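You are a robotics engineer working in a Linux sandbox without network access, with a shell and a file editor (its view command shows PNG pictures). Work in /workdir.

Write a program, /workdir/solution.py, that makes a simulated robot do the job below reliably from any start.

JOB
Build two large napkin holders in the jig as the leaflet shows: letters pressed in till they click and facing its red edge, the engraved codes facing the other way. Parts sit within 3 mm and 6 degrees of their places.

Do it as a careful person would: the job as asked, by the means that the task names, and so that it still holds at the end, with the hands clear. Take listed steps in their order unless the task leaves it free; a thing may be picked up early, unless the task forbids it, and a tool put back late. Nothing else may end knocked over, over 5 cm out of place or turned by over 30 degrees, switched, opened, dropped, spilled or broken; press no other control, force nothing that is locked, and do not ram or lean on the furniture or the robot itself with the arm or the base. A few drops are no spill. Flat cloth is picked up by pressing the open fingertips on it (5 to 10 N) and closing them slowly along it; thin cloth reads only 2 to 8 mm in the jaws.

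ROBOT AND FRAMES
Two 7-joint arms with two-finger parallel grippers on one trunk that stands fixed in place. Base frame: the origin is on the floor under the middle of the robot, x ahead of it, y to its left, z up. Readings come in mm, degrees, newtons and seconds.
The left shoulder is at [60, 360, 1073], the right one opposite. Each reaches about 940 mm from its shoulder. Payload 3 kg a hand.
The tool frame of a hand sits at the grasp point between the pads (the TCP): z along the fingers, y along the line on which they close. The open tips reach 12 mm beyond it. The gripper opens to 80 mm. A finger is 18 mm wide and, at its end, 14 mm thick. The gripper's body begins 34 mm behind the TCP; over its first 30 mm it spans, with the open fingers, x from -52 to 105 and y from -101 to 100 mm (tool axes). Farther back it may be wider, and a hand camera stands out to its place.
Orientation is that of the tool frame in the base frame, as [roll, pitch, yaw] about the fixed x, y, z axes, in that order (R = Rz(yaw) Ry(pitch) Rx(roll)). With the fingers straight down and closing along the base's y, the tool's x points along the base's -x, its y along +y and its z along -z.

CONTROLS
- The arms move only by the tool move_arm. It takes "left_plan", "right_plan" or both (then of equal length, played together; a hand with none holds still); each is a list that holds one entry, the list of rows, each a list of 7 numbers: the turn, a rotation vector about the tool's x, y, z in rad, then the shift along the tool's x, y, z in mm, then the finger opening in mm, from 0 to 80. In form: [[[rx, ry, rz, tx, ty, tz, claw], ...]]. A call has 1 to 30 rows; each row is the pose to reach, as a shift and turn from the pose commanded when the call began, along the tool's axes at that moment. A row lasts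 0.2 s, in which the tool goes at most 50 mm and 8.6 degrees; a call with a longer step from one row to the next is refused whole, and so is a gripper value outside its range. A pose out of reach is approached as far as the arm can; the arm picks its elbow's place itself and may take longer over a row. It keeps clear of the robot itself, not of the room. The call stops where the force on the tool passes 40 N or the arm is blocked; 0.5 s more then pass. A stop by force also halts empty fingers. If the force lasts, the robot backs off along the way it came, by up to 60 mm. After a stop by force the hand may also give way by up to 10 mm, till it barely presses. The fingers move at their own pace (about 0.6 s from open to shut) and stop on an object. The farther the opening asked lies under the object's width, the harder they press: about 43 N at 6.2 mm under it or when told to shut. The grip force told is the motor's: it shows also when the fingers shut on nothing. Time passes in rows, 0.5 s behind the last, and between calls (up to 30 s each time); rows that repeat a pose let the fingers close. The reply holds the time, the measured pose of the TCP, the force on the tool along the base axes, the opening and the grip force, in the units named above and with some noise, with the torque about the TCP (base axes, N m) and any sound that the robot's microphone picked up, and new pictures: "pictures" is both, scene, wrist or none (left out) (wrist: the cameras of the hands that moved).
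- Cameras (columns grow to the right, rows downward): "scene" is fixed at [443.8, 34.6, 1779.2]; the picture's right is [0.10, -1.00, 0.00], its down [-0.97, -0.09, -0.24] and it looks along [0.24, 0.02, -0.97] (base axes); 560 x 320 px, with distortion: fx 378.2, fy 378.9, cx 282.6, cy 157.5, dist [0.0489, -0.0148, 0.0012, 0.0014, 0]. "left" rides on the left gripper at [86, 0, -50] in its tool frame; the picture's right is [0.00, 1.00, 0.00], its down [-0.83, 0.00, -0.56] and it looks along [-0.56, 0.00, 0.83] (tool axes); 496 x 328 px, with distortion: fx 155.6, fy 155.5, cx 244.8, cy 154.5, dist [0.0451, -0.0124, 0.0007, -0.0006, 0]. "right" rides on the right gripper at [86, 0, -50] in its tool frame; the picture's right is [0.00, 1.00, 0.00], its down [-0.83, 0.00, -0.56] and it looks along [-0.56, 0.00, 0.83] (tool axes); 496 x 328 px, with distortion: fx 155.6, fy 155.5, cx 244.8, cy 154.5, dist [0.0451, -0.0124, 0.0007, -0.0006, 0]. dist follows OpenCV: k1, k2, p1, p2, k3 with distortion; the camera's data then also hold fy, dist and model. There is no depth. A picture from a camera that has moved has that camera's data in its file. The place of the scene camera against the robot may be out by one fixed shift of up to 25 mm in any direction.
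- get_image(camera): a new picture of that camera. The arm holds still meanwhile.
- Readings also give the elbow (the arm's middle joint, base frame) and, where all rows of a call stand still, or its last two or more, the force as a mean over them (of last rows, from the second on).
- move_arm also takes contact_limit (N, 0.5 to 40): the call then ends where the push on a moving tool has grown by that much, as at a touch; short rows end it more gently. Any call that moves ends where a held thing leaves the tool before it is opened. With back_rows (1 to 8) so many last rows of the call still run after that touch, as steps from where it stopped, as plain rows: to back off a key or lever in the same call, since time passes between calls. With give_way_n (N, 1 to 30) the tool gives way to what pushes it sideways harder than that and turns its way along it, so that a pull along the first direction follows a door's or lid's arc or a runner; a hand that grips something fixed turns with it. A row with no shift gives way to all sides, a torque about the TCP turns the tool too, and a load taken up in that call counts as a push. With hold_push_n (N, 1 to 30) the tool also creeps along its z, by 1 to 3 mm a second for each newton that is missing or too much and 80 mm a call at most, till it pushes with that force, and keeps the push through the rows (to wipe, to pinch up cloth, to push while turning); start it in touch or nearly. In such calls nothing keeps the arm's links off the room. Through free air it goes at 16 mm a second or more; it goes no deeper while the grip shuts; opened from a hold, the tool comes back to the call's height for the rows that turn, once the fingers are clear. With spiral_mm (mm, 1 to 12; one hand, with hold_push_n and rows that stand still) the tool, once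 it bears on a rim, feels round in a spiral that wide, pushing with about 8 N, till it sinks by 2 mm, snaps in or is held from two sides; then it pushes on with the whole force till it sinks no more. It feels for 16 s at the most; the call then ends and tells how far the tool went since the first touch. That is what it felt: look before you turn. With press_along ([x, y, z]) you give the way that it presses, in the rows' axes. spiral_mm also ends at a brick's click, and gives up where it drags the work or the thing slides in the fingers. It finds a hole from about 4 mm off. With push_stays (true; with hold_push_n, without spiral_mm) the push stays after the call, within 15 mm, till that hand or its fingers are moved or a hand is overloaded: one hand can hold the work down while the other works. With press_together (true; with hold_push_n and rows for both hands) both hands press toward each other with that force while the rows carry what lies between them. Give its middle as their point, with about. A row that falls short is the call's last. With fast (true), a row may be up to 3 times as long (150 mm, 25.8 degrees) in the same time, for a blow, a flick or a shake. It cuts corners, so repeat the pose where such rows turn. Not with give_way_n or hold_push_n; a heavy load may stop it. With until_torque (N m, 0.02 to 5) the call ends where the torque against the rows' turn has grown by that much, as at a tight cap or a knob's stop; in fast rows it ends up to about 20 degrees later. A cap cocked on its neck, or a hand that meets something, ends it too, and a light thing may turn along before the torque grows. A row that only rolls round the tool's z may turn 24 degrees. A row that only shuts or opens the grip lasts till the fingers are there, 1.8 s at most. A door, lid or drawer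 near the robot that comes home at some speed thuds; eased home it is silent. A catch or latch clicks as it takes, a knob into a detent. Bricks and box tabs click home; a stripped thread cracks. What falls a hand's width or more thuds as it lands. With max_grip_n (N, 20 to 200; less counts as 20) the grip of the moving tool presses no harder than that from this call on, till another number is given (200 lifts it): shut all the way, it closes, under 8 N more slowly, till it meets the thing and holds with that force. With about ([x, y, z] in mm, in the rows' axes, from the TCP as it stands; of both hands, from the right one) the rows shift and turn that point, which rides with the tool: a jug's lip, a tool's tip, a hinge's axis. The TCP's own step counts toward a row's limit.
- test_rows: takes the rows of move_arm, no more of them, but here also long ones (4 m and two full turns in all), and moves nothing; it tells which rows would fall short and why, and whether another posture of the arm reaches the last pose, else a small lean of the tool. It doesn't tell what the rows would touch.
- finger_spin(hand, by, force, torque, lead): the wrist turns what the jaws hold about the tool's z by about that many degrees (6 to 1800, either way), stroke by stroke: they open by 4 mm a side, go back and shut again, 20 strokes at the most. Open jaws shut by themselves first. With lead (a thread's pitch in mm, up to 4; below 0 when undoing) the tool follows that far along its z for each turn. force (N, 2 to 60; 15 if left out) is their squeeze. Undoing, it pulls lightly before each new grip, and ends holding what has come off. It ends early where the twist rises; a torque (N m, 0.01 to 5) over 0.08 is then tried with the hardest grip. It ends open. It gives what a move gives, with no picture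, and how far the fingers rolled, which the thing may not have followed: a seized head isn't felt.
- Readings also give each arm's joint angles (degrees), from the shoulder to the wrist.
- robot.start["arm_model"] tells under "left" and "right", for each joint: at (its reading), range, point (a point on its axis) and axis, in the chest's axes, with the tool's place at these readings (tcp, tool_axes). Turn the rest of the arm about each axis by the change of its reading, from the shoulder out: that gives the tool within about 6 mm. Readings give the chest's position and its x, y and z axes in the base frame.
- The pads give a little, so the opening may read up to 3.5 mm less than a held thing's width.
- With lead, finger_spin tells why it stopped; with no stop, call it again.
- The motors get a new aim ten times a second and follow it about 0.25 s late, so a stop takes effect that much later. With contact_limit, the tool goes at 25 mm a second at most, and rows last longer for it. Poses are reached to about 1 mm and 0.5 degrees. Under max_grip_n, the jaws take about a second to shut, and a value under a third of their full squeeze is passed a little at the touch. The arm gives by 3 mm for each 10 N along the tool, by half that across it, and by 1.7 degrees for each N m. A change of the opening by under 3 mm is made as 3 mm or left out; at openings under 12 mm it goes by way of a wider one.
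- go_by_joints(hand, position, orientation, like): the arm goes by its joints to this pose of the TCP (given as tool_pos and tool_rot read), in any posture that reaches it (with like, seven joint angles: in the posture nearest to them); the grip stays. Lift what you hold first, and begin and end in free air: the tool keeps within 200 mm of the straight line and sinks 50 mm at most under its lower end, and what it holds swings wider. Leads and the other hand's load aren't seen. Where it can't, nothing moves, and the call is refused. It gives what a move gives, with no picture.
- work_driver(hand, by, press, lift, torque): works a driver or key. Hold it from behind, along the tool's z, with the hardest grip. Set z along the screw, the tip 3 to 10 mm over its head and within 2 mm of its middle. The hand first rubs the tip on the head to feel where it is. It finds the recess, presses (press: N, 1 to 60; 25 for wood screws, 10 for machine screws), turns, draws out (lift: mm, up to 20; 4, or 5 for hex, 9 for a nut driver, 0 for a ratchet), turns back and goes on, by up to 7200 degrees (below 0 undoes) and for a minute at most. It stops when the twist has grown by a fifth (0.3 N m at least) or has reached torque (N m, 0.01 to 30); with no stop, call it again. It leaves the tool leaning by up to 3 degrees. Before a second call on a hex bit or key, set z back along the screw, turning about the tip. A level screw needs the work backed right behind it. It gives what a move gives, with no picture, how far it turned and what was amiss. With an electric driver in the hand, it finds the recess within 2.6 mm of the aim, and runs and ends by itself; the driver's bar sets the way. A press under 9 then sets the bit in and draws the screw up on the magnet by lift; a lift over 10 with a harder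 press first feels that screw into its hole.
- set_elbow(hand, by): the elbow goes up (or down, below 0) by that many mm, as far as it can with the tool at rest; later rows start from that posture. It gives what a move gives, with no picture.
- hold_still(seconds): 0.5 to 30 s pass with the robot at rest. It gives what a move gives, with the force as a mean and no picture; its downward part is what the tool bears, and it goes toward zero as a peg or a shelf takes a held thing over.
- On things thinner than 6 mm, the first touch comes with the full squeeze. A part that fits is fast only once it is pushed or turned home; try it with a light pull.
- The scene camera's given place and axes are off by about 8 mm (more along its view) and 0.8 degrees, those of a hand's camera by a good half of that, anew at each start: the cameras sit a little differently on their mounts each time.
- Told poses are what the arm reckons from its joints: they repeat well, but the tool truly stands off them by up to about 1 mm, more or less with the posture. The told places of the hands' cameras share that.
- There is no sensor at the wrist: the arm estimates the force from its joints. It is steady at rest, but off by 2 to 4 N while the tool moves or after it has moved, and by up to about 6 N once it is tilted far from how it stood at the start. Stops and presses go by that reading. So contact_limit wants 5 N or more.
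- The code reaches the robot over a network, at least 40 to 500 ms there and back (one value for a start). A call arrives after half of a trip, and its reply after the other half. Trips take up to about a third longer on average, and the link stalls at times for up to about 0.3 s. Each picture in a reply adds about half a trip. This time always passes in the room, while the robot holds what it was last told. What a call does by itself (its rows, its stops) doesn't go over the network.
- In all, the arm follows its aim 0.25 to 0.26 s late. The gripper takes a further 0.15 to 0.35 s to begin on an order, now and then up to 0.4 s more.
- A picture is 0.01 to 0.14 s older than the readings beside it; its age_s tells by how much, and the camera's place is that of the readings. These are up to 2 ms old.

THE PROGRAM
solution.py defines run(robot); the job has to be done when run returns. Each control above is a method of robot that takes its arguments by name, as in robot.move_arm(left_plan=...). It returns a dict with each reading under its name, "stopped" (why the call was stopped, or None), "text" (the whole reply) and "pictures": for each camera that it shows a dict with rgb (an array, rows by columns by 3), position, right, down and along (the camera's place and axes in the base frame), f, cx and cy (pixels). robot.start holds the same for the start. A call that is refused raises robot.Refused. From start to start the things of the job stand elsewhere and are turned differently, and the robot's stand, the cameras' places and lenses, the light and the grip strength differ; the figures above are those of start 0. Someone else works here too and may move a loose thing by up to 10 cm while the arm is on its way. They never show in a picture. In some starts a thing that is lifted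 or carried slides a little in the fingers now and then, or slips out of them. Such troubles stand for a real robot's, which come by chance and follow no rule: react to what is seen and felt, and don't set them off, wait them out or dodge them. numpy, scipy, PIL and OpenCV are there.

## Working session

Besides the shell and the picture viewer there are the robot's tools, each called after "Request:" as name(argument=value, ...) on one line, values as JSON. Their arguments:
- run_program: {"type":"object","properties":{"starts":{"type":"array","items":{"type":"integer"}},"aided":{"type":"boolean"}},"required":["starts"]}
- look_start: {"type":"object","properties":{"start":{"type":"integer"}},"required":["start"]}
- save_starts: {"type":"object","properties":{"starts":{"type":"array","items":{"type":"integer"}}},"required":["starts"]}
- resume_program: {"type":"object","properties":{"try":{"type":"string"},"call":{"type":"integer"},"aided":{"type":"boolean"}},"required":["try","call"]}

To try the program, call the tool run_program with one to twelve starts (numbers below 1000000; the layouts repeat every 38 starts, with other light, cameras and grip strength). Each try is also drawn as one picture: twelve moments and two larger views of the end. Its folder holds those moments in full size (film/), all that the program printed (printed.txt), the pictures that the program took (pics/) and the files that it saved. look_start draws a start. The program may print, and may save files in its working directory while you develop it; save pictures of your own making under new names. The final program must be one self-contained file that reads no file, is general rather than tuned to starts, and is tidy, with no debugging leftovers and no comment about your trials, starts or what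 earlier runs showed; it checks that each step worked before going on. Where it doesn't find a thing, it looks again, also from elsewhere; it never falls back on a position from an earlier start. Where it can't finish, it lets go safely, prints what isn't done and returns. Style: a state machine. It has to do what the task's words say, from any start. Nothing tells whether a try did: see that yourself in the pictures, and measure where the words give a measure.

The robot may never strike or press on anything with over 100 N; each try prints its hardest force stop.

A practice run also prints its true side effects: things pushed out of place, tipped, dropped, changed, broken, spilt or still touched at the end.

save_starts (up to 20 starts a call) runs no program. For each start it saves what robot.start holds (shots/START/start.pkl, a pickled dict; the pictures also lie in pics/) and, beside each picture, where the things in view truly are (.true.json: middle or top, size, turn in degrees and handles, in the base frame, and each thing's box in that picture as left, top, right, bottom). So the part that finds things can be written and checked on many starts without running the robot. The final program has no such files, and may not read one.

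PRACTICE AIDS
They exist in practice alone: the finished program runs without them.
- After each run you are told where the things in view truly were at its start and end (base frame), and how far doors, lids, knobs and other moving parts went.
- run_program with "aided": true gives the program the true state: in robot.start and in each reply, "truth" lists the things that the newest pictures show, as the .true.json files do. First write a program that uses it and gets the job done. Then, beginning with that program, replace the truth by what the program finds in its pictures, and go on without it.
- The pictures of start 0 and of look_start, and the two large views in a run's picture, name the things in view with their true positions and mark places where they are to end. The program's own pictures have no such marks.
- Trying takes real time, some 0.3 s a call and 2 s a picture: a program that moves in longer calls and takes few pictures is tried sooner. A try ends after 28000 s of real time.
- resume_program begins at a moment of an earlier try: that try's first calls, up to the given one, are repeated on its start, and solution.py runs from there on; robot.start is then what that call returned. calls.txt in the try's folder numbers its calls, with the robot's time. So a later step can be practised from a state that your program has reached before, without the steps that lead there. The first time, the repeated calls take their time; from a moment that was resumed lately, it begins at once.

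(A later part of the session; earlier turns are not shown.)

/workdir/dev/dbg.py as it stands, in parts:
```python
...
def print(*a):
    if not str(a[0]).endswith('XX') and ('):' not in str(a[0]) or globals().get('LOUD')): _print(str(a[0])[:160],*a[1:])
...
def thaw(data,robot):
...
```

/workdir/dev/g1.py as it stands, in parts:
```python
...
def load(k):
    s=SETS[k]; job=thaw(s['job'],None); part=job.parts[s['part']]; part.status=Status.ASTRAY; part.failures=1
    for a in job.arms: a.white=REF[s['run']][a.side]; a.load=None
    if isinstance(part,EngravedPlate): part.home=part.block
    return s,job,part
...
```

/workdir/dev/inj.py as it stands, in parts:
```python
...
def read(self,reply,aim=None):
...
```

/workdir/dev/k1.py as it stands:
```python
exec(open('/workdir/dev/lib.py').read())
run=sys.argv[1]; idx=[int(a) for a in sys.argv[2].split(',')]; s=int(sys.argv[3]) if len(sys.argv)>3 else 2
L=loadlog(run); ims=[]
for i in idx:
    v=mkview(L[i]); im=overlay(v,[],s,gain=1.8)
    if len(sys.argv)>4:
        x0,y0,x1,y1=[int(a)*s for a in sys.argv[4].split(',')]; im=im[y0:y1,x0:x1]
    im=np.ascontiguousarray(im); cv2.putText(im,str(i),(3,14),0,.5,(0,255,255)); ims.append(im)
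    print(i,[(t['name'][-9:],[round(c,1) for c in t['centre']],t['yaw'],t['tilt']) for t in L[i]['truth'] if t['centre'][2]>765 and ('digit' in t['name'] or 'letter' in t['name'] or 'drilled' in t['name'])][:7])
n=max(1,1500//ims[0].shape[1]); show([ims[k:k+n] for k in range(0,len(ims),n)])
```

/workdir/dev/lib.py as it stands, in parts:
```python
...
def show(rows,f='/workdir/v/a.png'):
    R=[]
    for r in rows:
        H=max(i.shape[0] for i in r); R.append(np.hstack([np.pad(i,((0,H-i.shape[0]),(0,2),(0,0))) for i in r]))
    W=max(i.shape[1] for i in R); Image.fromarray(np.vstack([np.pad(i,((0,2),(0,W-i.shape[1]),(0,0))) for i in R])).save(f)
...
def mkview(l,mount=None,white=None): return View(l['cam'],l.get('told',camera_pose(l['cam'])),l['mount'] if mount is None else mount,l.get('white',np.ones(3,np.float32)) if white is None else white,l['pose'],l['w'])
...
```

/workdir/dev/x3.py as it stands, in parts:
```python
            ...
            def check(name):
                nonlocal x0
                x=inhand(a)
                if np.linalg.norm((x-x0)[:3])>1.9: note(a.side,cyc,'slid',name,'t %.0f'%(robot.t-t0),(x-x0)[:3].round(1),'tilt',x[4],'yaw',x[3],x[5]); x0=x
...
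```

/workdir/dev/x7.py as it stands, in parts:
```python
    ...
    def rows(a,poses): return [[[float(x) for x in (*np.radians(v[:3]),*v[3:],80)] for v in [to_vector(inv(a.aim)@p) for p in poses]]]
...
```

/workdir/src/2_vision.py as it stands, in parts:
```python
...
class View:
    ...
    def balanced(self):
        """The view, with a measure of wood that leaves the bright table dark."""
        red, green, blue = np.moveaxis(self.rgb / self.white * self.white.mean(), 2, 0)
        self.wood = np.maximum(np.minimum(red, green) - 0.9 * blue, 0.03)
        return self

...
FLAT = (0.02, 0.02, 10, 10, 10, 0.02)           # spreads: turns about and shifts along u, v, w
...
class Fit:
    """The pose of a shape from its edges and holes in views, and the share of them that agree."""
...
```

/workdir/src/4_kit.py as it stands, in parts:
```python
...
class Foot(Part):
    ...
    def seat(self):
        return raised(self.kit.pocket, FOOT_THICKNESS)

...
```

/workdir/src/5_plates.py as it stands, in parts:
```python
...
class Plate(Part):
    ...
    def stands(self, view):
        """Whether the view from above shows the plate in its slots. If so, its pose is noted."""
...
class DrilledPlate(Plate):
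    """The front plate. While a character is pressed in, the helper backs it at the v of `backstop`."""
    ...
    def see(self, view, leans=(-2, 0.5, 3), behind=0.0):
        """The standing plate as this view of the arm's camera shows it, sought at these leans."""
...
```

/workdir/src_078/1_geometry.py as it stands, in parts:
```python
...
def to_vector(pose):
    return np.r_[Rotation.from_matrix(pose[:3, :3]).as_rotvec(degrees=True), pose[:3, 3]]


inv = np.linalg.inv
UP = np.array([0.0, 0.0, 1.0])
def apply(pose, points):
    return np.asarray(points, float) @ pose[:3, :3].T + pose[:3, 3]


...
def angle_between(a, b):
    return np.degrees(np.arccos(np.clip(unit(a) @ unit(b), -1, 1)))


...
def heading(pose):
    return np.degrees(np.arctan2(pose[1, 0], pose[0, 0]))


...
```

```bash
cd /workdir && cat > dev/k6.py <<'E'
exec(open('/workdir/dev/lib.py').read())
import re
from multiprocessing import Pool
cv2.setNumThreads(1)
def collect(d):
    T=open(d+'/notes.txt').read(); L=pickle.load(open(d+'/log.pkl','rb')); C=pickle.load(open(d+'/check.pkl','rb')); out=[]
    for seg in re.split(r'\n(?=\S+ == )',T):
        m=re.match(r'\S+ == (INSTALL:(left|right)_(first_8|5|last_8|K|N)) ',seg)
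        if not m: continue
        lines=seg.split('\n'); seq=[]
        for k,l in enumerate(lines):
            p=re.match(r'\[\d+,(\d+)\] plate ',l)
            if p:
                kind='far' if not seq else 'near' if 'in hand' in lines[k-1] else 'hang' if k+1<len(lines) and ' hang ' in lines[k+1] else 'back'
                e=dict(L[int(p.group(1))]); e['idx']=int(p.group(1)); seq.append((kind,e))
        if seq: out.append((d.split('/')[-1],m.group(1)[8:],C[m.group(1)][2],seq[:7]))
    return out
if __name__=='__main__':
    S=sum([collect(d) for d in sorted(glob.glob('/workdir/runs/07[89]_*'))],[])
    pickle.dump(S,open('/workdir/dev/see.pkl','wb')); print(len(S),sum(len(s[3]) for s in S))
E
python3 dev/k6.py; cat > dev/k7.py <<'E'
exec(open('/workdir/dev/lib.py').read())
from multiprocessing import Pool
cv2.setNumThreads(1)
for f in sys.argv[2:]: exec(open(f).read())
S=[s for s in pickle.load(open('/workdir/dev/see.pkl','rb')) if s[1].split('_',1)[1] in sys.argv[1].split(',')]
def one(k):
    run,name,data,seq=S[k]; job=thaw(data,None); c=job.part; pl=c.plate; out=[]
    for kind,l in seq:
        v=mkview(l); OUT.clear()
        pose=pl.see(v,*{'far':(),'back':((-1,1.5),),'near':((-0.5,1.5),),'hang':((-2,0),0.5)}[kind])
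        if kind!='hang': pl.pose=pose
        t=[t for t in l['truth'] if 'drilled' in t['name'] and abs(t['centre'][1]-pose[1,3])<30 and t['tilt']>70]
        if not t: continue
        t=t[0]; ctr=apply(pose,(0,0,-2.75)); yaw=(heading(pose)-t['yaw']+90)%180-90; tilt=angle_between(pose[:3,2],UP)-t['tilt']
        holes,share=OUT[-1].split()[-2:]
        out.append((run,name,kind,l['idx'],np.r_[ctr-t['centre'],yaw,tilt],int(holes),float(share)))
    return out
if __name__=='__main__':
    R=sum(Pool(2).map(one,range(len(S))),[]); pickle.dump(R,open('/workdir/dev/r.pkl','wb'))
    for kind in ('far','back','near','hang'):
        E=np.array([r[4] for r in R if r[2]==kind]); m=np.median(E,0)
        print(kind,len(E),'med',m,'sd',E.std(0),'p98',np.percentile(np.abs(E-m),98,0),'holes %.1f share %.2f'%tuple(np.mean([r[5:] for r in R if r[2]==kind],0)))
    E=np.array([r[4] for r in R]); m=np.median(E,0)
    bad=[r for r in R if (np.abs(r[4]-m)>(2,1.5,1.5,1.8,2.2)).any()]; print(len(bad),'bad')
    for r in bad[:14]: print(r[0],r[1],r[2],r[3],r[4].round(1),*r[5:])
E
time python3 dev/k7.py K,N
```

```text
174 649
far 69 med [-0.21  0.41  0.68 -0.28 -0.34] sd [0.75 0.57 0.55 0.52 0.71] p98 [1.67 1.36 1.32 1.07 2.08] holes 2.0 share 0.79
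back 35 med [-0.31  0.37 -0.12 -0.54  0.41] sd [0.87 0.7  0.67 0.72 1.15] p98 [2.05 2.01 1.79 1.63 2.33] holes 1.5 share 0.67
near 72 med [-0.42  0.23 -0.05 -0.21  0.38] sd [0.95 0.99 0.64 0.65 0.82] p98 [2.15 1.93 1.33 1.7  2.2 ] holes 1.7 share 0.65
hang 77 med [-0.19  0.41 -0.14 -0.1   0.19] sd [0.67 0.93 0.53 0.63 0.59] p98 [1.79 2.68 1.14 1.8  1.39] holes 0.3 share 0.66
27 bad
078_start11 left_N hang 98 [-0.7 -1.9  0.1  1.   1.3] 0 0.48
078_start3 right_N hang 159 [-0.7 -1.2 -0.1 -0.7 -1. ] 0 0.53
078_start4 right_K far 109 [-1.5  0.5  1.9  0.2 -0.4] 2 0.77
078_start4 right_N far 113 [1.3 1.9 2.  0.9 2. ] 1 0.76
078_start4 right_N near 114 [0.9 1.  1.2 1.5 2.8] 0 0.65
078_start4 right_N hang 115 [ 0.5  1.9  1.6 -0.1  2.4] 0 0.68
079_start11 left_N back 93 [-0.6 -0.2  0.6 -1.1  3. ] 0 0.42
079_start16 right_K back 133 [ 0.5  0.7  1.7 -0.1  2.3] 3 0.45
079_start16 right_K near 134 [ 0.2 -5.7  0.7 -0.2  1.1] 0 0.49
079_start17 left_K far 128 [ 0.2  0.2  1.5  0.2 -0.4] 3 0.98
079_start17 left_N far 133 [ 0.7  0.4  1.7 -0.7 -0.1] 1 0.95
079_start17 left_N back 134 [-0.2  0.4  1.7 -0.7 -0.2] 1 0.78
079_start17 left_N near 135 [ 0.2  0.4  1.8 -0.4  0.1] 1 0.75
079_start17 right_N back 165 [ 0.7  2.4  0.3 -0.9  2.6] 0 0.71
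real	0m10.756s
user	0m19.526s
sys	0m0.219s
```

```bash
cd /workdir && cat > dev/k8.py <<'E'
exec(open('/workdir/dev/lib.py').read())
S=pickle.load(open('/workdir/dev/see.pkl','rb')); rows=[]
for run,idx in (('079_start16',134),('079_start7',139),('078_start4',114),('079_start11',93)):
    l=[l for s in S if s[0]==run for k,l in s[3] if l['idx']==idx][0]; v=mkview(l)
    g=lambda a,k: np.repeat(np.clip(a*k*255,0,255).astype(np.uint8)[...,None],3,2)
    r,gr,b=np.moveaxis(v.rgb/v.white,2,0)
    ims=[np.clip(v.rgb*255*1.6,0,255).astype(np.uint8),g(v.wood,2.5),g(v.tint,4),g(np.minimum(r,gr)-b,3)]
    rows.append([cv2.resize(i[125:260,130:390],None,fx=1.5,fy=1.5,interpolation=cv2.INTER_CUBIC) for i in ims]); print(v.white)
show(rows)
E
python3 dev/k8.py
```

```text
[0.76 0.71 0.65]
[0.8  0.8  0.74]
[0.69 0.66 0.57]
[0.55 0.52 0.46]
```

View /workdir/v/a.png

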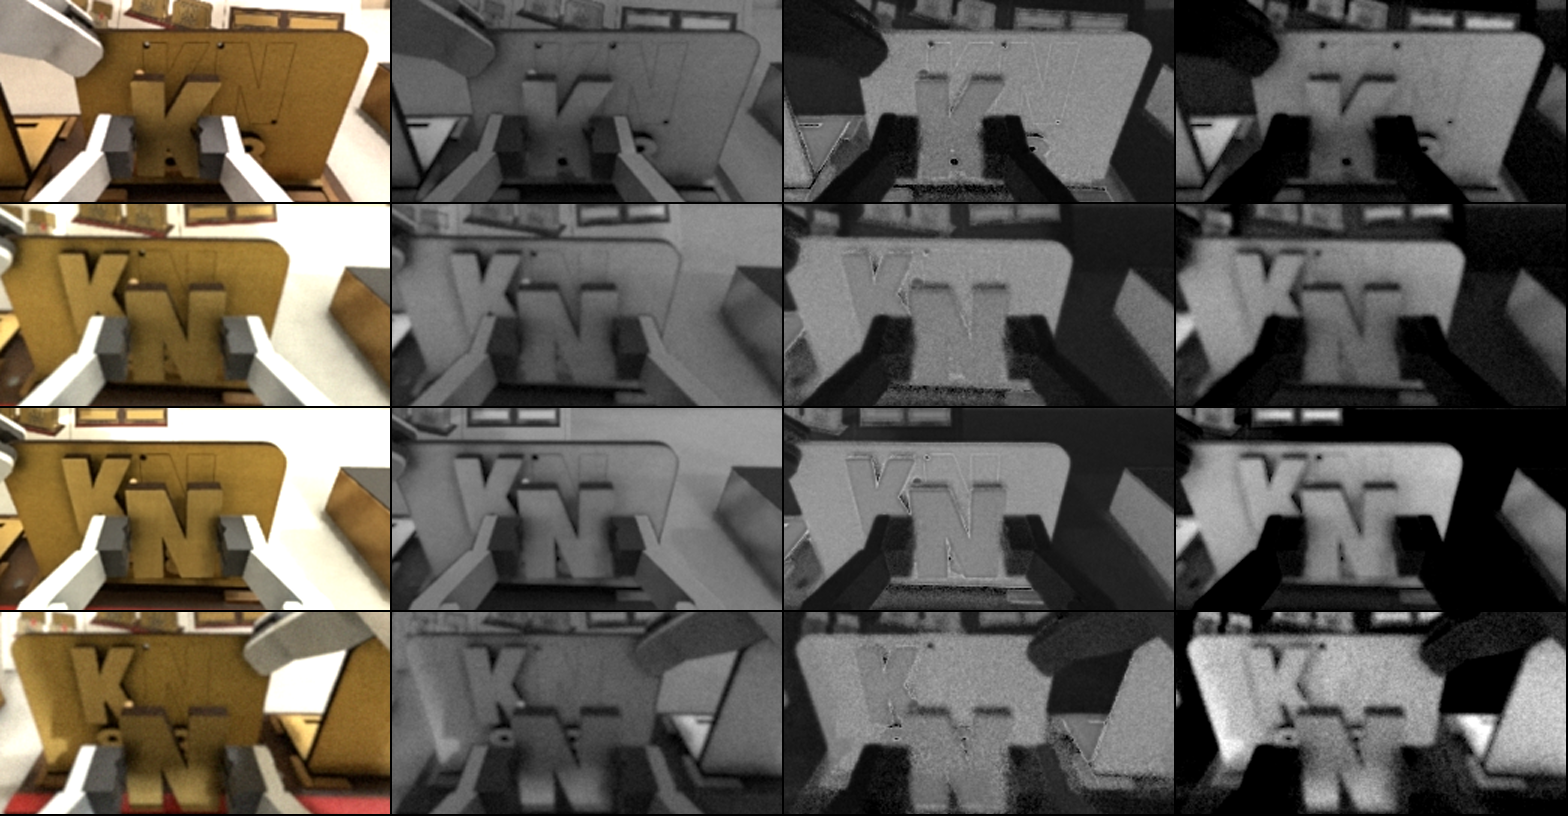

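```bash
cd /workdir && cat > dev/v1.py <<'E'
import os
KB=float(os.environ.get('KB',1)); HM=os.environ.get('HM','y')
_see=DrilledPlate.see
def see(self,view,*a):
    red, green, blue = np.moveaxis(view.rgb / view.white * view.white.mean(), 2, 0)
    view.wood=np.maximum(np.minimum(red,green)-KB*blue,0.0)
    if HM=='y': view.light=view.wood+0.01
    return _see(self,view,*a)
DrilledPlate.see=see
E
for kb in 1 0.9; do for hm in y l; do echo KB $kb $hm; KB=$kb HM=$hm python3 dev/k7.py K,N dev/v1.py | head -5; done; done; echo digits; python3 dev/k7.py first_8,5,last_8 | head -5;  KB=1 HM=y python3 dev/k7.py first_8,5,last_8 dev/v1.py | head -5
```

```text
KB 1 y
far 69 med [-0.04  0.27  0.69 -0.28 -0.5 ] sd [0.67 0.52 0.49 0.47 0.58] p98 [1.74 1.22 1.24 1.06 1.47] holes 2.0 share 0.87
back 35 med [-0.16  0.37 -0.15 -0.24 -0.35] sd [0.69 0.49 0.61 0.38 0.65] p98 [1.75 1.12 1.59 0.72 1.76] holes 1.7 share 0.74
near 72 med [-0.37  0.15 -0.04 -0.19 -0.05] sd [0.6  0.59 0.6  0.37 0.54] p98 [1.26 1.62 1.35 0.79 1.29] holes 1.7 share 0.74
hang 77 med [-0.28 -0.2  -0.24 -0.02 -0.03] sd [0.55 0.7  0.42 0.6  0.46] p98 [1.55 1.81 1.   1.61 0.93] holes 0.3 share 0.70
20 bad
KB 1 l
far 69 med [-0.21  0.37  0.65 -0.44 -0.62] sd [0.68 0.54 0.5  0.49 0.72] p98 [1.71 1.35 1.23 1.12 1.66] holes 1.8 share 0.87
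back 35 med [-0.14  0.44 -0.09 -0.31 -0.26] sd [0.58 0.48 0.65 0.41 0.64] p98 [1.38 1.21 1.65 0.88 1.57] holes 1.3 share 0.74
near 72 med [-0.35  0.18 -0.05 -0.2  -0.14] sd [0.64 0.6  0.61 0.36 0.55] p98 [1.36 1.6  1.33 0.88 1.33] holes 1.5 share 0.74
hang 77 med [-0.29  0.12 -0.23 -0.26 -0.03] sd [0.55 0.72 0.46 0.61 0.43] p98 [1.44 1.95 1.16 1.44 0.94] holes 0.2 share 0.70
18 bad
KB 0.9 y
far 69 med [-0.39  0.3   0.67 -0.32 -0.44] sd [0.67 0.52 0.51 0.39 0.56] p98 [1.34 1.22 1.23 0.95 1.51] holes 2.2 share 0.94
back 35 med [-0.4   0.41 -0.17 -0.37 -0.01] sd [0.65 0.5  0.65 0.41 0.49] p98 [1.37 1.1  1.72 0.93 1.03] holes 1.9 share 0.78
near 72 med [-0.44  0.22  0.03 -0.25  0.11] sd [0.64 0.59 0.62 0.48 0.4 ] p98 [1.45 1.41 1.25 1.08 0.75] holes 1.8 share 0.77
hang 77 med [-0.22  0.06 -0.21 -0.04  0.07] sd [0.6  0.61 0.41 0.54 0.46] p98 [1.46 1.47 0.94 1.44 0.98] holes 0.2 share 0.74
12 bad
KB 0.9 l
far 69 med [-0.38  0.36  0.68 -0.39 -0.49] sd [0.69 0.51 0.52 0.4  0.58] p98 [1.68 1.23 1.32 0.9  1.63] holes 1.9 share 0.94
back 35 med [-0.44  0.36 -0.2  -0.43 -0.1 ] sd [0.65 0.48 0.66 0.45 0.56] p98 [1.39 1.09 1.78 1.1  1.17] holes 1.3 share 0.79
near 72 med [-0.43  0.18 -0.03 -0.26  0.12] sd [0.66 0.59 0.6  0.49 0.43] p98 [1.4  1.44 1.25 1.13 0.92] holes 1.6 share 0.77
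hang 77 med [-0.31  0.19 -0.25 -0.22  0.12] sd [0.56 0.65 0.42 0.53 0.44] p98 [1.35 1.57 1.02 1.31 1.03] holes 0.2 share 0.74
9 bad
digits
far 104 med [ 0.12  0.03  0.41 -0.06 -0.22] sd [0.37 0.52 0.45 0.3  0.37] p98 [0.83 1.42 1.03 0.67 0.99] holes 7.1 share 0.60
back 103 med [-0.1   0.   -0.28 -0.06 -0.07] sd [0.38 0.49 0.57 0.25 0.32] p98 [0.81 1.25 1.52 0.52 0.68] holes 8.1 share 0.61
near 102 med [-0.17 -0.03 -0.31 -0.04 -0.1 ] sd [0.4  0.51 0.53 0.21 0.3 ] p98 [0.78 1.08 1.29 0.5  0.62] holes 7.3 share 0.62
hang 80 med [-0.21  0.01 -0.28 -0.15 -0.03] sd [0.46 0.88 0.5  0.33 0.33] p98 [1.07 2.01 1.31 0.7  0.67] holes 3.1 share 0.60
11 bad
far 104 med [ 0.09  0.02  0.49 -0.17 -0.06] sd [0.32 0.51 0.42 0.28 0.25] p98 [0.79 1.38 1.08 0.65 0.58] holes 6.5 share 0.86
back 103 med [-0.08  0.05 -0.27 -0.1  -0.08] sd [0.38 0.49 0.58 0.28 0.33] p98 [0.82 1.25 1.53 0.57 0.7 ] holes 6.9 share 0.72
near 102 med [-0.16 -0.02 -0.27 -0.13 -0.05] sd [0.39 0.54 0.54 0.31 0.32] p98 [0.72 1.1  1.25 0.63 0.7 ] holes 5.7 share 0.67
hang 80 med [-0.09 -0.05 -0.33 -0.16  0.18] sd [0.46 0.55 0.52 0.33 0.42] p98 [0.99 1.18 1.22 0.72 0.94] holes 2.8 share 0.65
10 bad
```

```bash
cd /workdir && cat > dev/v1.py <<'E'
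import os
HM=os.environ.get('HM','y')
_see=DrilledPlate.see
def see(self,view,*a):
    view.balanced()
    if HM=='y': view.light=view.wood
    if HM=='m': view.light=np.sqrt(view.wood*view.light)
    return _see(self,view,*a)
DrilledPlate.see=see
E
for hm in y l m; do echo $hm; HM=$hm python3 dev/k7.py K,N dev/v1.py | head -5 | cut -c1-150; HM=$hm python3 dev/k7.py first_8,5,last_8 dev/v1.py | sed -n 3,5p| cut -c1-150; done
cat > dev/k9.py <<'E'
exec(open('/workdir/dev/lib.py').read())
import re
from multiprocessing import Pool
cv2.setNumThreads(1)
def one(d):
    T=open(d+'/notes.txt').read(); L=pickle.load(open(d+'/log.pkl','rb')); C=pickle.load(open(d+'/check.pkl','rb')); out=[]
    for seg in re.split(r'\n(?=\S+ == )',T):
        m=re.match(r'\S+ == (\S+) ',seg)
        for p in re.finditer(r'\[\d+,(\d+)\] stands (\w+) (\w+) plate',seg):
            job=thaw(C[m.group(1)][2],None); pl=[q for q in job.parts if q.name==f'{p.group(2)} {p.group(3)} plate'][0]; r=[]
            l=L[int(p.group(1))]
            for bal in (0,1):
                v=mkview(l); OUT.clear(); pl.stands(v.balanced() if bal else v); r+=[float(x) for x in OUT[-1].split()[-4:]]
            t=[t for t in l['truth'] if p.group(3) in t['name'] and np.linalg.norm(np.array(t['centre'])-pl.seat[:3,3])<15]
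            out.append((d[-11:],m.group(1),p.group(3),p.group(1),t[0]['tilt'] if t else None,r))
    return out
if __name__=='__main__':
    R=sum(Pool(2).map(one,sorted(glob.glob('/workdir/runs/07[89]_*'))),[])
    for kind in ('drilled','engraved'):
        A=np.array([r[5] for r in R if r[2]==kind and r[4]]); t=np.array([r[4] for r in R if r[2]==kind and r[4]]); sg=1 if kind=='drilled' else -1
        for o in (0,4): print(kind,len(A),'share',np.percentile(A[:,o+3],(0,10,50)),'u',np.percentile(A[:,o],(0,50,100)),'v',np.percentile(A[:,o+1],(0,50,100)),'lean err',np.percentile(np.degrees(A[:,o+2]/103)-sg*(t-90),(0,10,50,90,100)))
    for r in R:
        if not r[4] or r[5][3]<0.55 or r[5][7]<0.55: print(r)
E
python3 dev/k9.py
```

```text
y
far 69 med [-0.39  0.29  0.65 -0.33 -0.43] sd [0.65 0.49 0.52 0.35 0.55] p98 [1.27 1.03 1.25 0.86 1.51] holes 2.2 share 0.94
back 35 med [-0.4   0.41 -0.06 -0.36  0.  ] sd [0.64 0.49 0.65 0.4  0.49] p98 [1.37 1.06 1.62 0.91 1.05] holes 1.9 share 0.78
near 72 med [-0.45  0.22 -0.02 -0.25  0.09] sd [0.63 0.58 0.62 0.46 0.4 ] p98 [1.43 1.39 1.25 1.05 0.96] holes 1.8 share 0.77
hang 77 med [-0.22  0.17 -0.25 -0.08  0.01] sd [0.58 0.66 0.44 0.58 0.43] p98 [1.48 1.65 1.04 1.32 0.84] holes 0.2 share 0.74
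12 bad
near 102 med [-0.19 -0.01 -0.24 -0.09 -0.1 ] sd [0.38 0.52 0.53 0.28 0.3 ] p98 [0.74 1.11 1.16 0.55 0.7 ] holes 6.4 share 0.70
hang 80 med [-0.14 -0.02 -0.22 -0.23  0.08] sd [0.47 0.58 0.51 0.34 0.41] p98 [1.   1.2  1.09 0.84 0.9 ] holes 2.9 share 0.68
8 bad
l
far 69 med [-0.38  0.36  0.66 -0.39 -0.47] sd [0.69 0.51 0.52 0.4  0.58] p98 [1.68 1.23 1.32 0.9  1.64] holes 1.9 share 0.94
back 35 med [-0.44  0.37 -0.2  -0.43 -0.11] sd [0.65 0.48 0.66 0.45 0.55] p98 [1.4  1.08 1.78 1.1  1.15] holes 1.3 share 0.79
near 72 med [-0.45  0.18 -0.03 -0.27  0.1 ] sd [0.66 0.58 0.6  0.48 0.43] p98 [1.41 1.43 1.27 1.11 0.89] holes 1.6 share 0.77
hang 77 med [-0.31  0.2  -0.26 -0.15  0.12] sd [0.56 0.65 0.42 0.54 0.43] p98 [1.36 1.55 1.02 1.34 0.99] holes 0.2 share 0.74
9 bad
near 102 med [-0.17 -0.02 -0.28 -0.06 -0.14] sd [0.39 0.51 0.54 0.26 0.3 ] p98 [0.77 1.1  1.36 0.56 0.56] holes 7.1 share 0.70
hang 80 med [-0.14 -0.01 -0.28 -0.2   0.04] sd [0.44 0.62 0.52 0.33 0.35] p98 [1.   1.27 1.42 0.73 0.7 ] holes 3.1 share 0.68
10 bad
m
far 69 med [-0.39  0.32  0.68 -0.33 -0.46] sd [0.7  0.5  0.52 0.38 0.58] p98 [1.77 1.22 1.18 0.89 1.55] holes 2.0 share 0.94
back 35 med [-0.47  0.36 -0.12 -0.42 -0.05] sd [0.66 0.48 0.62 0.44 0.55] p98 [1.41 1.1  1.7  1.03 1.14] holes 1.5 share 0.78
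near 72 med [-0.41  0.22  0.   -0.26  0.1 ] sd [0.65 0.58 0.59 0.48 0.41] p98 [1.42 1.39 1.23 1.06 1.05] holes 1.7 share 0.77
hang 77 med [-0.26  0.21 -0.25 -0.19  0.1 ] sd [0.55 0.69 0.4  0.58 0.46] p98 [1.44 1.55 0.94 1.47 0.99] holes 0.2 share 0.74
12 bad
near 102 med [-0.13 -0.02 -0.27 -0.07 -0.14] sd [0.38 0.51 0.53 0.26 0.29] p98 [0.8  1.1  1.2  0.56 0.57] holes 7.0 share 0.70
hang 80 med [-0.15  0.05 -0.31 -0.23  0.07] sd [0.45 0.63 0.52 0.34 0.39] p98 [1.02 1.51 1.38 0.8  0.8 ] holes 3.0 share 0.67
11 bad
drilled 81 share [0.6  0.69 0.77] u [-5.21 -0.01  4.41] v [-7.13 -0.11  7.85] lean err [-0.38 -0.17  0.11  0.42  0.88]
drilled 81 share [0.71 0.82 0.88] u [-3.96 -0.08  3.49] v [-1.71  1.77  6.49] lean err [-0.42 -0.24 -0.02  0.29  0.61]
engraved 56 share [0.67 0.69 0.79] u [-3.67  0.48  4.87] v [-6.2  -0.97  2.94] lean err [-0.57 -0.43 -0.09  0.18  0.45]
engraved 56 share [0.69 0.79 0.89] u [-4.99  0.35  6.06] v [-3.12  0.95  6.89] lean err [-0.44 -0.22  0.    0.35  0.7 ]
('079_start18', 'SEARCH:left_drilled_plate', 'drilled', '54', None, [-2.75, -2.0, -1.37, 0.32, -2.26, -1.38, -1.28, 0.28])
```

```bash
cd /workdir && cat > dev/k10.py <<'E'
exec(open('/workdir/dev/lib.py').read())
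S=[s for s in pickle.load(open('/workdir/dev/see.pkl','rb')) if s[1][-1] in 'KN']
A=[]
for run,name,data,seq in S:
    job=thaw(data,None); c=job.part
    for kind,l in seq:
        if kind!='near': continue
        r=[]
        for bal in (0,1):
            v=mkview(l); v=v.balanced() if bal else v; pose=l['pose']@c.gripped
            fit=Fit(c.shape,[v],pose,FLAT,10); r+=[*to_vector(inv(pose)@fit.pose)[2:5],fit.share]
        A.append(r)
        if min(r[3],r[7])<0.5 or np.abs(r[:3]+r[4:7]).max()>1: print(run,name,l['idx'],np.round(r,2))
        break
A=np.array(A); print(np.percentile(A,(10,50,90),0))
E
python3 dev/k10.py; grep -E "in hand" runs/079_start11/notes.txt | sed -n 5,6p; python3 dev/k1.py 079_start11 93,94 3 130,110,380,260 | cut -c1-300 >/dev/null
```

```text
078_start10 right_K 130 [ 1.26  0.06 -0.42  0.59  1.04  0.   -0.32  0.53]
078_start11 left_N 97 [ 0.1   0.07 -2.4   0.61  0.89  0.22 -1.74  0.38]
078_start12 right_K 523 [ 0.21  0.07 -0.29  0.59 -0.08 -0.05 -0.33  0.46]
078_start12 right_N 527 [-0.01  0.07 -1.71  0.64  0.34  0.07 -1.58  0.44]
078_start13 right_K 135 [ 0.89  0.02 -0.72  0.67  1.1   0.11 -0.51  0.35]
078_start13 right_N 139 [-0.3  -0.09 -0.32  0.71 -0.17 -0.19 -0.25  0.46]
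078_start19 left_K 84 [ 0.51  0.01 -0.23  0.82 -0.38 -0.22 -0.32  0.44]
078_start19 left_N 88 [ 0.02  0.11 -3.56  0.73  0.74  0.18 -2.9   0.49]
078_start3 right_K 153 [ 0.76  0.05 -0.15  0.5   0.1   0.42 -0.58  0.22]
078_start3 right_N 157 [ 0.39  0.54 -0.97  0.43 -0.1  -0.46 -1.02  0.31]
078_start4 right_K 110 [ 0.24 -0.07 -0.34  0.77  0.19 -0.03 -0.44  0.44]
078_start5 right_K 202 [ 0.86  0.03 -0.6   0.62  0.91 -0.12 -0.58  0.42]
078_start6 left_N 89 [-0.16 -0.09  0.04  0.68 -0.41 -0.47 -0.21  0.21]
079_start11 right_N 141 [-0.21 -0.06 -3.45  0.92 -0.25 -0.06 -3.39  0.83]
079_start12 left_K 89 [-4.11  0.67  1.09  0.62 -3.95  0.75  1.08  0.59]
079_start16 right_K 134 [-0.32 -0.31 -0.09  0.64 -0.16 -0.27 -0.04  0.45]
079_start17 right_K 161 [ 0.89  0.15 -0.34  0.72  0.68  0.13 -0.4   0.48]
079_start17 right_N 166 [-0.05  0.15 -1.06  0.8   0.11  0.03 -0.92  0.52]
079_start19 left_K 119 [ 0.8  -0.04 -0.01  0.87  1.17 -0.21 -0.21  0.52]
079_start19 left_N 124 [-0.33 -0.01 -0.89  0.81 -1.19 -0.19 -0.84  0.61]
079_start19 right_N 195 [ 0.23 -0.22 -3.4   0.68 -0.39 -0.36 -3.03  0.46]
079_start20 left_N 202 [-0.09 -0.1  -1.06  0.82 -0.38 -0.15 -0.89  0.7 ]
079_start20 right_K 228 [ 0.4  -0.02 -0.49  0.45  0.19 -0.02 -0.4   0.32]
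079_start5 left_N 112 [-0.17 -0.14 -0.23  0.72  0.07 -0.21 -0.1   0.5 ]
079_start7 right_K 134 [ 0.73  0.06  0.34  0.63  0.41 -0.04  0.33  0.43]
079_start7 right_N 139 [ 0.12 -0.04  0.43  0.5  -0.92 -0.49 -0.21  0.24]
[[-0.33 -0.17 -0.99  0.6  -0.41 -0.28 -0.9   0.42]
 [ 0.02 -0.03 -0.32  0.76 -0.04 -0.09 -0.32  0.59]
 [ 0.74  0.11  0.15  0.92  0.69  0.13  0.16  0.82]]
[524,82] in hand [ 0.   0.4 -0.  -0. ] 0.85 17.90
[580,89] in hand [ 0.16  0.02 -0.56  0.  ] 0.63 25.40
```

View /workdir/v/a.png

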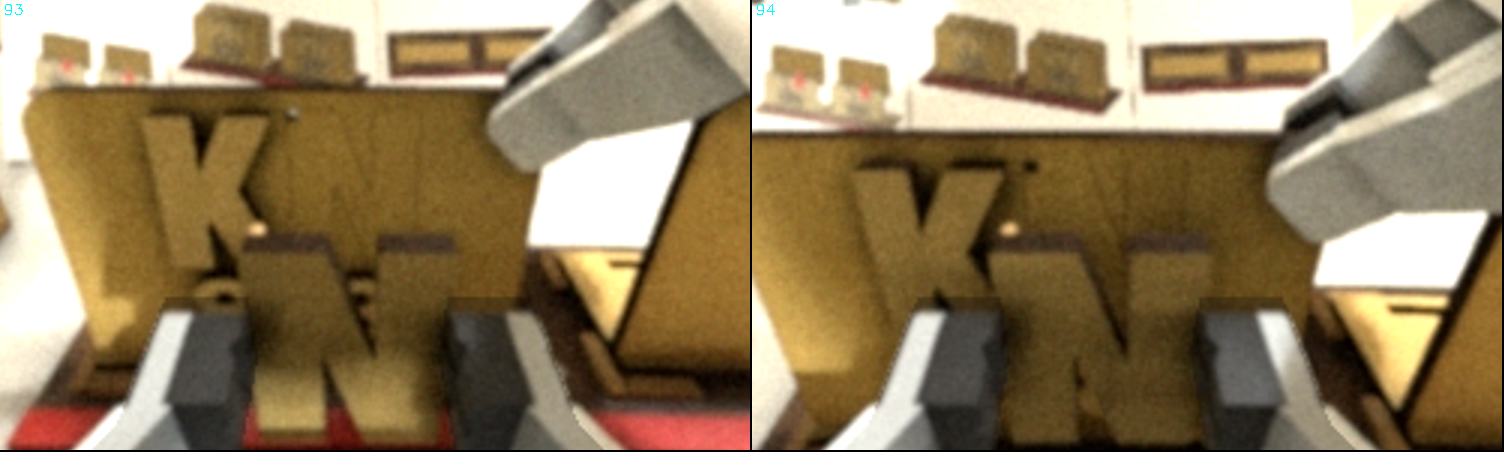

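```bash
cd /workdir && cat > dev/k10.py <<'E'
exec(open('/workdir/dev/lib.py').read())
S=[s for s in pickle.load(open('/workdir/dev/see.pkl','rb')) if s[1][-1] in 'KN']
A=[]
for run,name,data,seq in S:
    job=thaw(data,None); c=job.part; r=[]; tr=[]
    for kind in ('far','near'):
        l=[l for k,l in seq if k==kind]
        if not l: break
        l=l[0]; v=mkview(l); v=v.balanced() if kind=='far' else v; pose=l['pose']@c.gripped
        fit=Fit(c.shape,[v],pose,(3,0.02,10,10,10,0.3),10); r+=[*to_vector(inv(pose)@fit.pose)[[0,2,3,4]],fit.share]
        t=[t for t in l['truth'] if 'letter' in t['name'] and np.linalg.norm(np.array(t['centre'])-pose[:3,3])<12]
        if t and kind=='far': tr=np.r_[t[0]['tilt']-angle_between(pose[:3,2],UP),t[0]['centre'][2]-pose[2,3]]
    else:
        A.append(r+list(tr) if len(tr) else r+[0,0])
        if r[4]<0.55 or np.abs(r[:4]+r[6:9]).max()>1.6: print(run,name,l['idx'],np.round(r,1),np.round(tr,1))
A=np.array(A); print(np.percentile(A,(10,50,90),0)); print(np.corrcoef(A[:,0],A[:,10])[0,1])
E
python3 dev/k10.py
```

```text
078_start10 left_N 108 [ 4.4 -0.   0.   2.4  0.7 -0.2  0.   0.2  0.7  1. ] [-0.4  0.1]
078_start11 left_N 97 [ 4.5 -0.5 -0.3 -0.5  0.5  1.8 -0.2  0.1 -1.4  0.8] [ 1.5 -2.8]
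078_start13 left_N 114 [ 2.6 -0.5 -0.2  0.4  0.6 -0.1 -0.3  0.   0.4  0.8] [-0.4 -0.2]
078_start19 left_N 88 [ 2.   0.8 -0.1 -2.9  0.7  1.8 -0.1  0.  -3.   0.9] [ 1.4 -3. ]
078_start3 right_K 153 [ 1.  -0.4  0.2  0.5  0.5 -4.7  0.8  0.1 -1.6  0.5] [ 0.1 -0.3]
078_start4 right_K 110 [-0.5  0.2 -0.1 -0.5  0.6 -6.2  0.3 -0.  -2.   0.7] [ 0.1 -1. ]
078_start4 right_N 114 [-0.1  0.6 -0.2 -0.1  0.8 -6.   0.3  0.2 -1.7  0.7] [-1.  -0.9]
078_start5 right_K 202 [ 1.9  0.7  0.   0.1  0.6 -5.9  1.1 -0.  -2.4  0.6] [ 0.4 -0.8]
078_start8 left_N 115 [ 4.1 -0.3 -0.3  1.6  0.6 -0.2  0.1  0.   0.3  0.9] [-0.6  1. ]
079_start11 right_N 141 [ 1.4 -0.3 -0.1 -2.4  0.7  0.6 -0.3 -0.  -2.9  0.9] [ 0.8 -3.7]
079_start12 left_K 89 [-4.5 -4.   0.7 -0.4  0.8 -3.1 -4.2  0.8  0.   0.7] [-7.6 -2.2]
079_start14 left_N 94 [ 4.7  0.1 -0.5  1.1  0.6 -0.2  0.1  0.   0.6  0.8] [-0.3  0.5]
079_start15 left_N 114 [ 4.1 -0.7 -0.5  1.2  0.6 -0.1 -0.2 -0.   0.4  0.8] [-0.2 -0.3]
079_start16 right_K 134 [ 1.6 -0.8 -0.2  0.5  0.5 -4.3  0.8  0.  -1.3  0.6] [ 0.5 -0.7]
079_start17 left_N 135 [ 3.2 -0.5 -0.4  0.5  0.6 -0.2 -0.4 -0.   0.3  0.9] [ 0.4 -0.9]
079_start19 right_N 195 [ 1.7  0.1 -0.3 -3.8  0.8  1.1 -0.1 -0.3 -3.5  0.8] [ 0.6 -5.4]
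079_start20 left_N 202 [ 4.8 -0.  -0.6  0.4  0.5 -0.3  0.  -0.  -0.1  0.9] [-0.2 -0.1]
079_start20 right_K 228 [ 0.2  0.3  0.1 -0.2  0.7 -4.9 -0.1 -0.2 -2.   0.5] [0.  0.1]
[[-0.52 -0.45 -0.3  -0.63  0.57 -4.34 -0.25 -0.08 -1.63  0.61 -0.52 -1.08]
 [ 0.46  0.13 -0.07 -0.03  0.67 -0.58  0.08  0.02 -0.44  0.83  0.   -0.22]
 [ 2.72  0
0.4655514216455504
```

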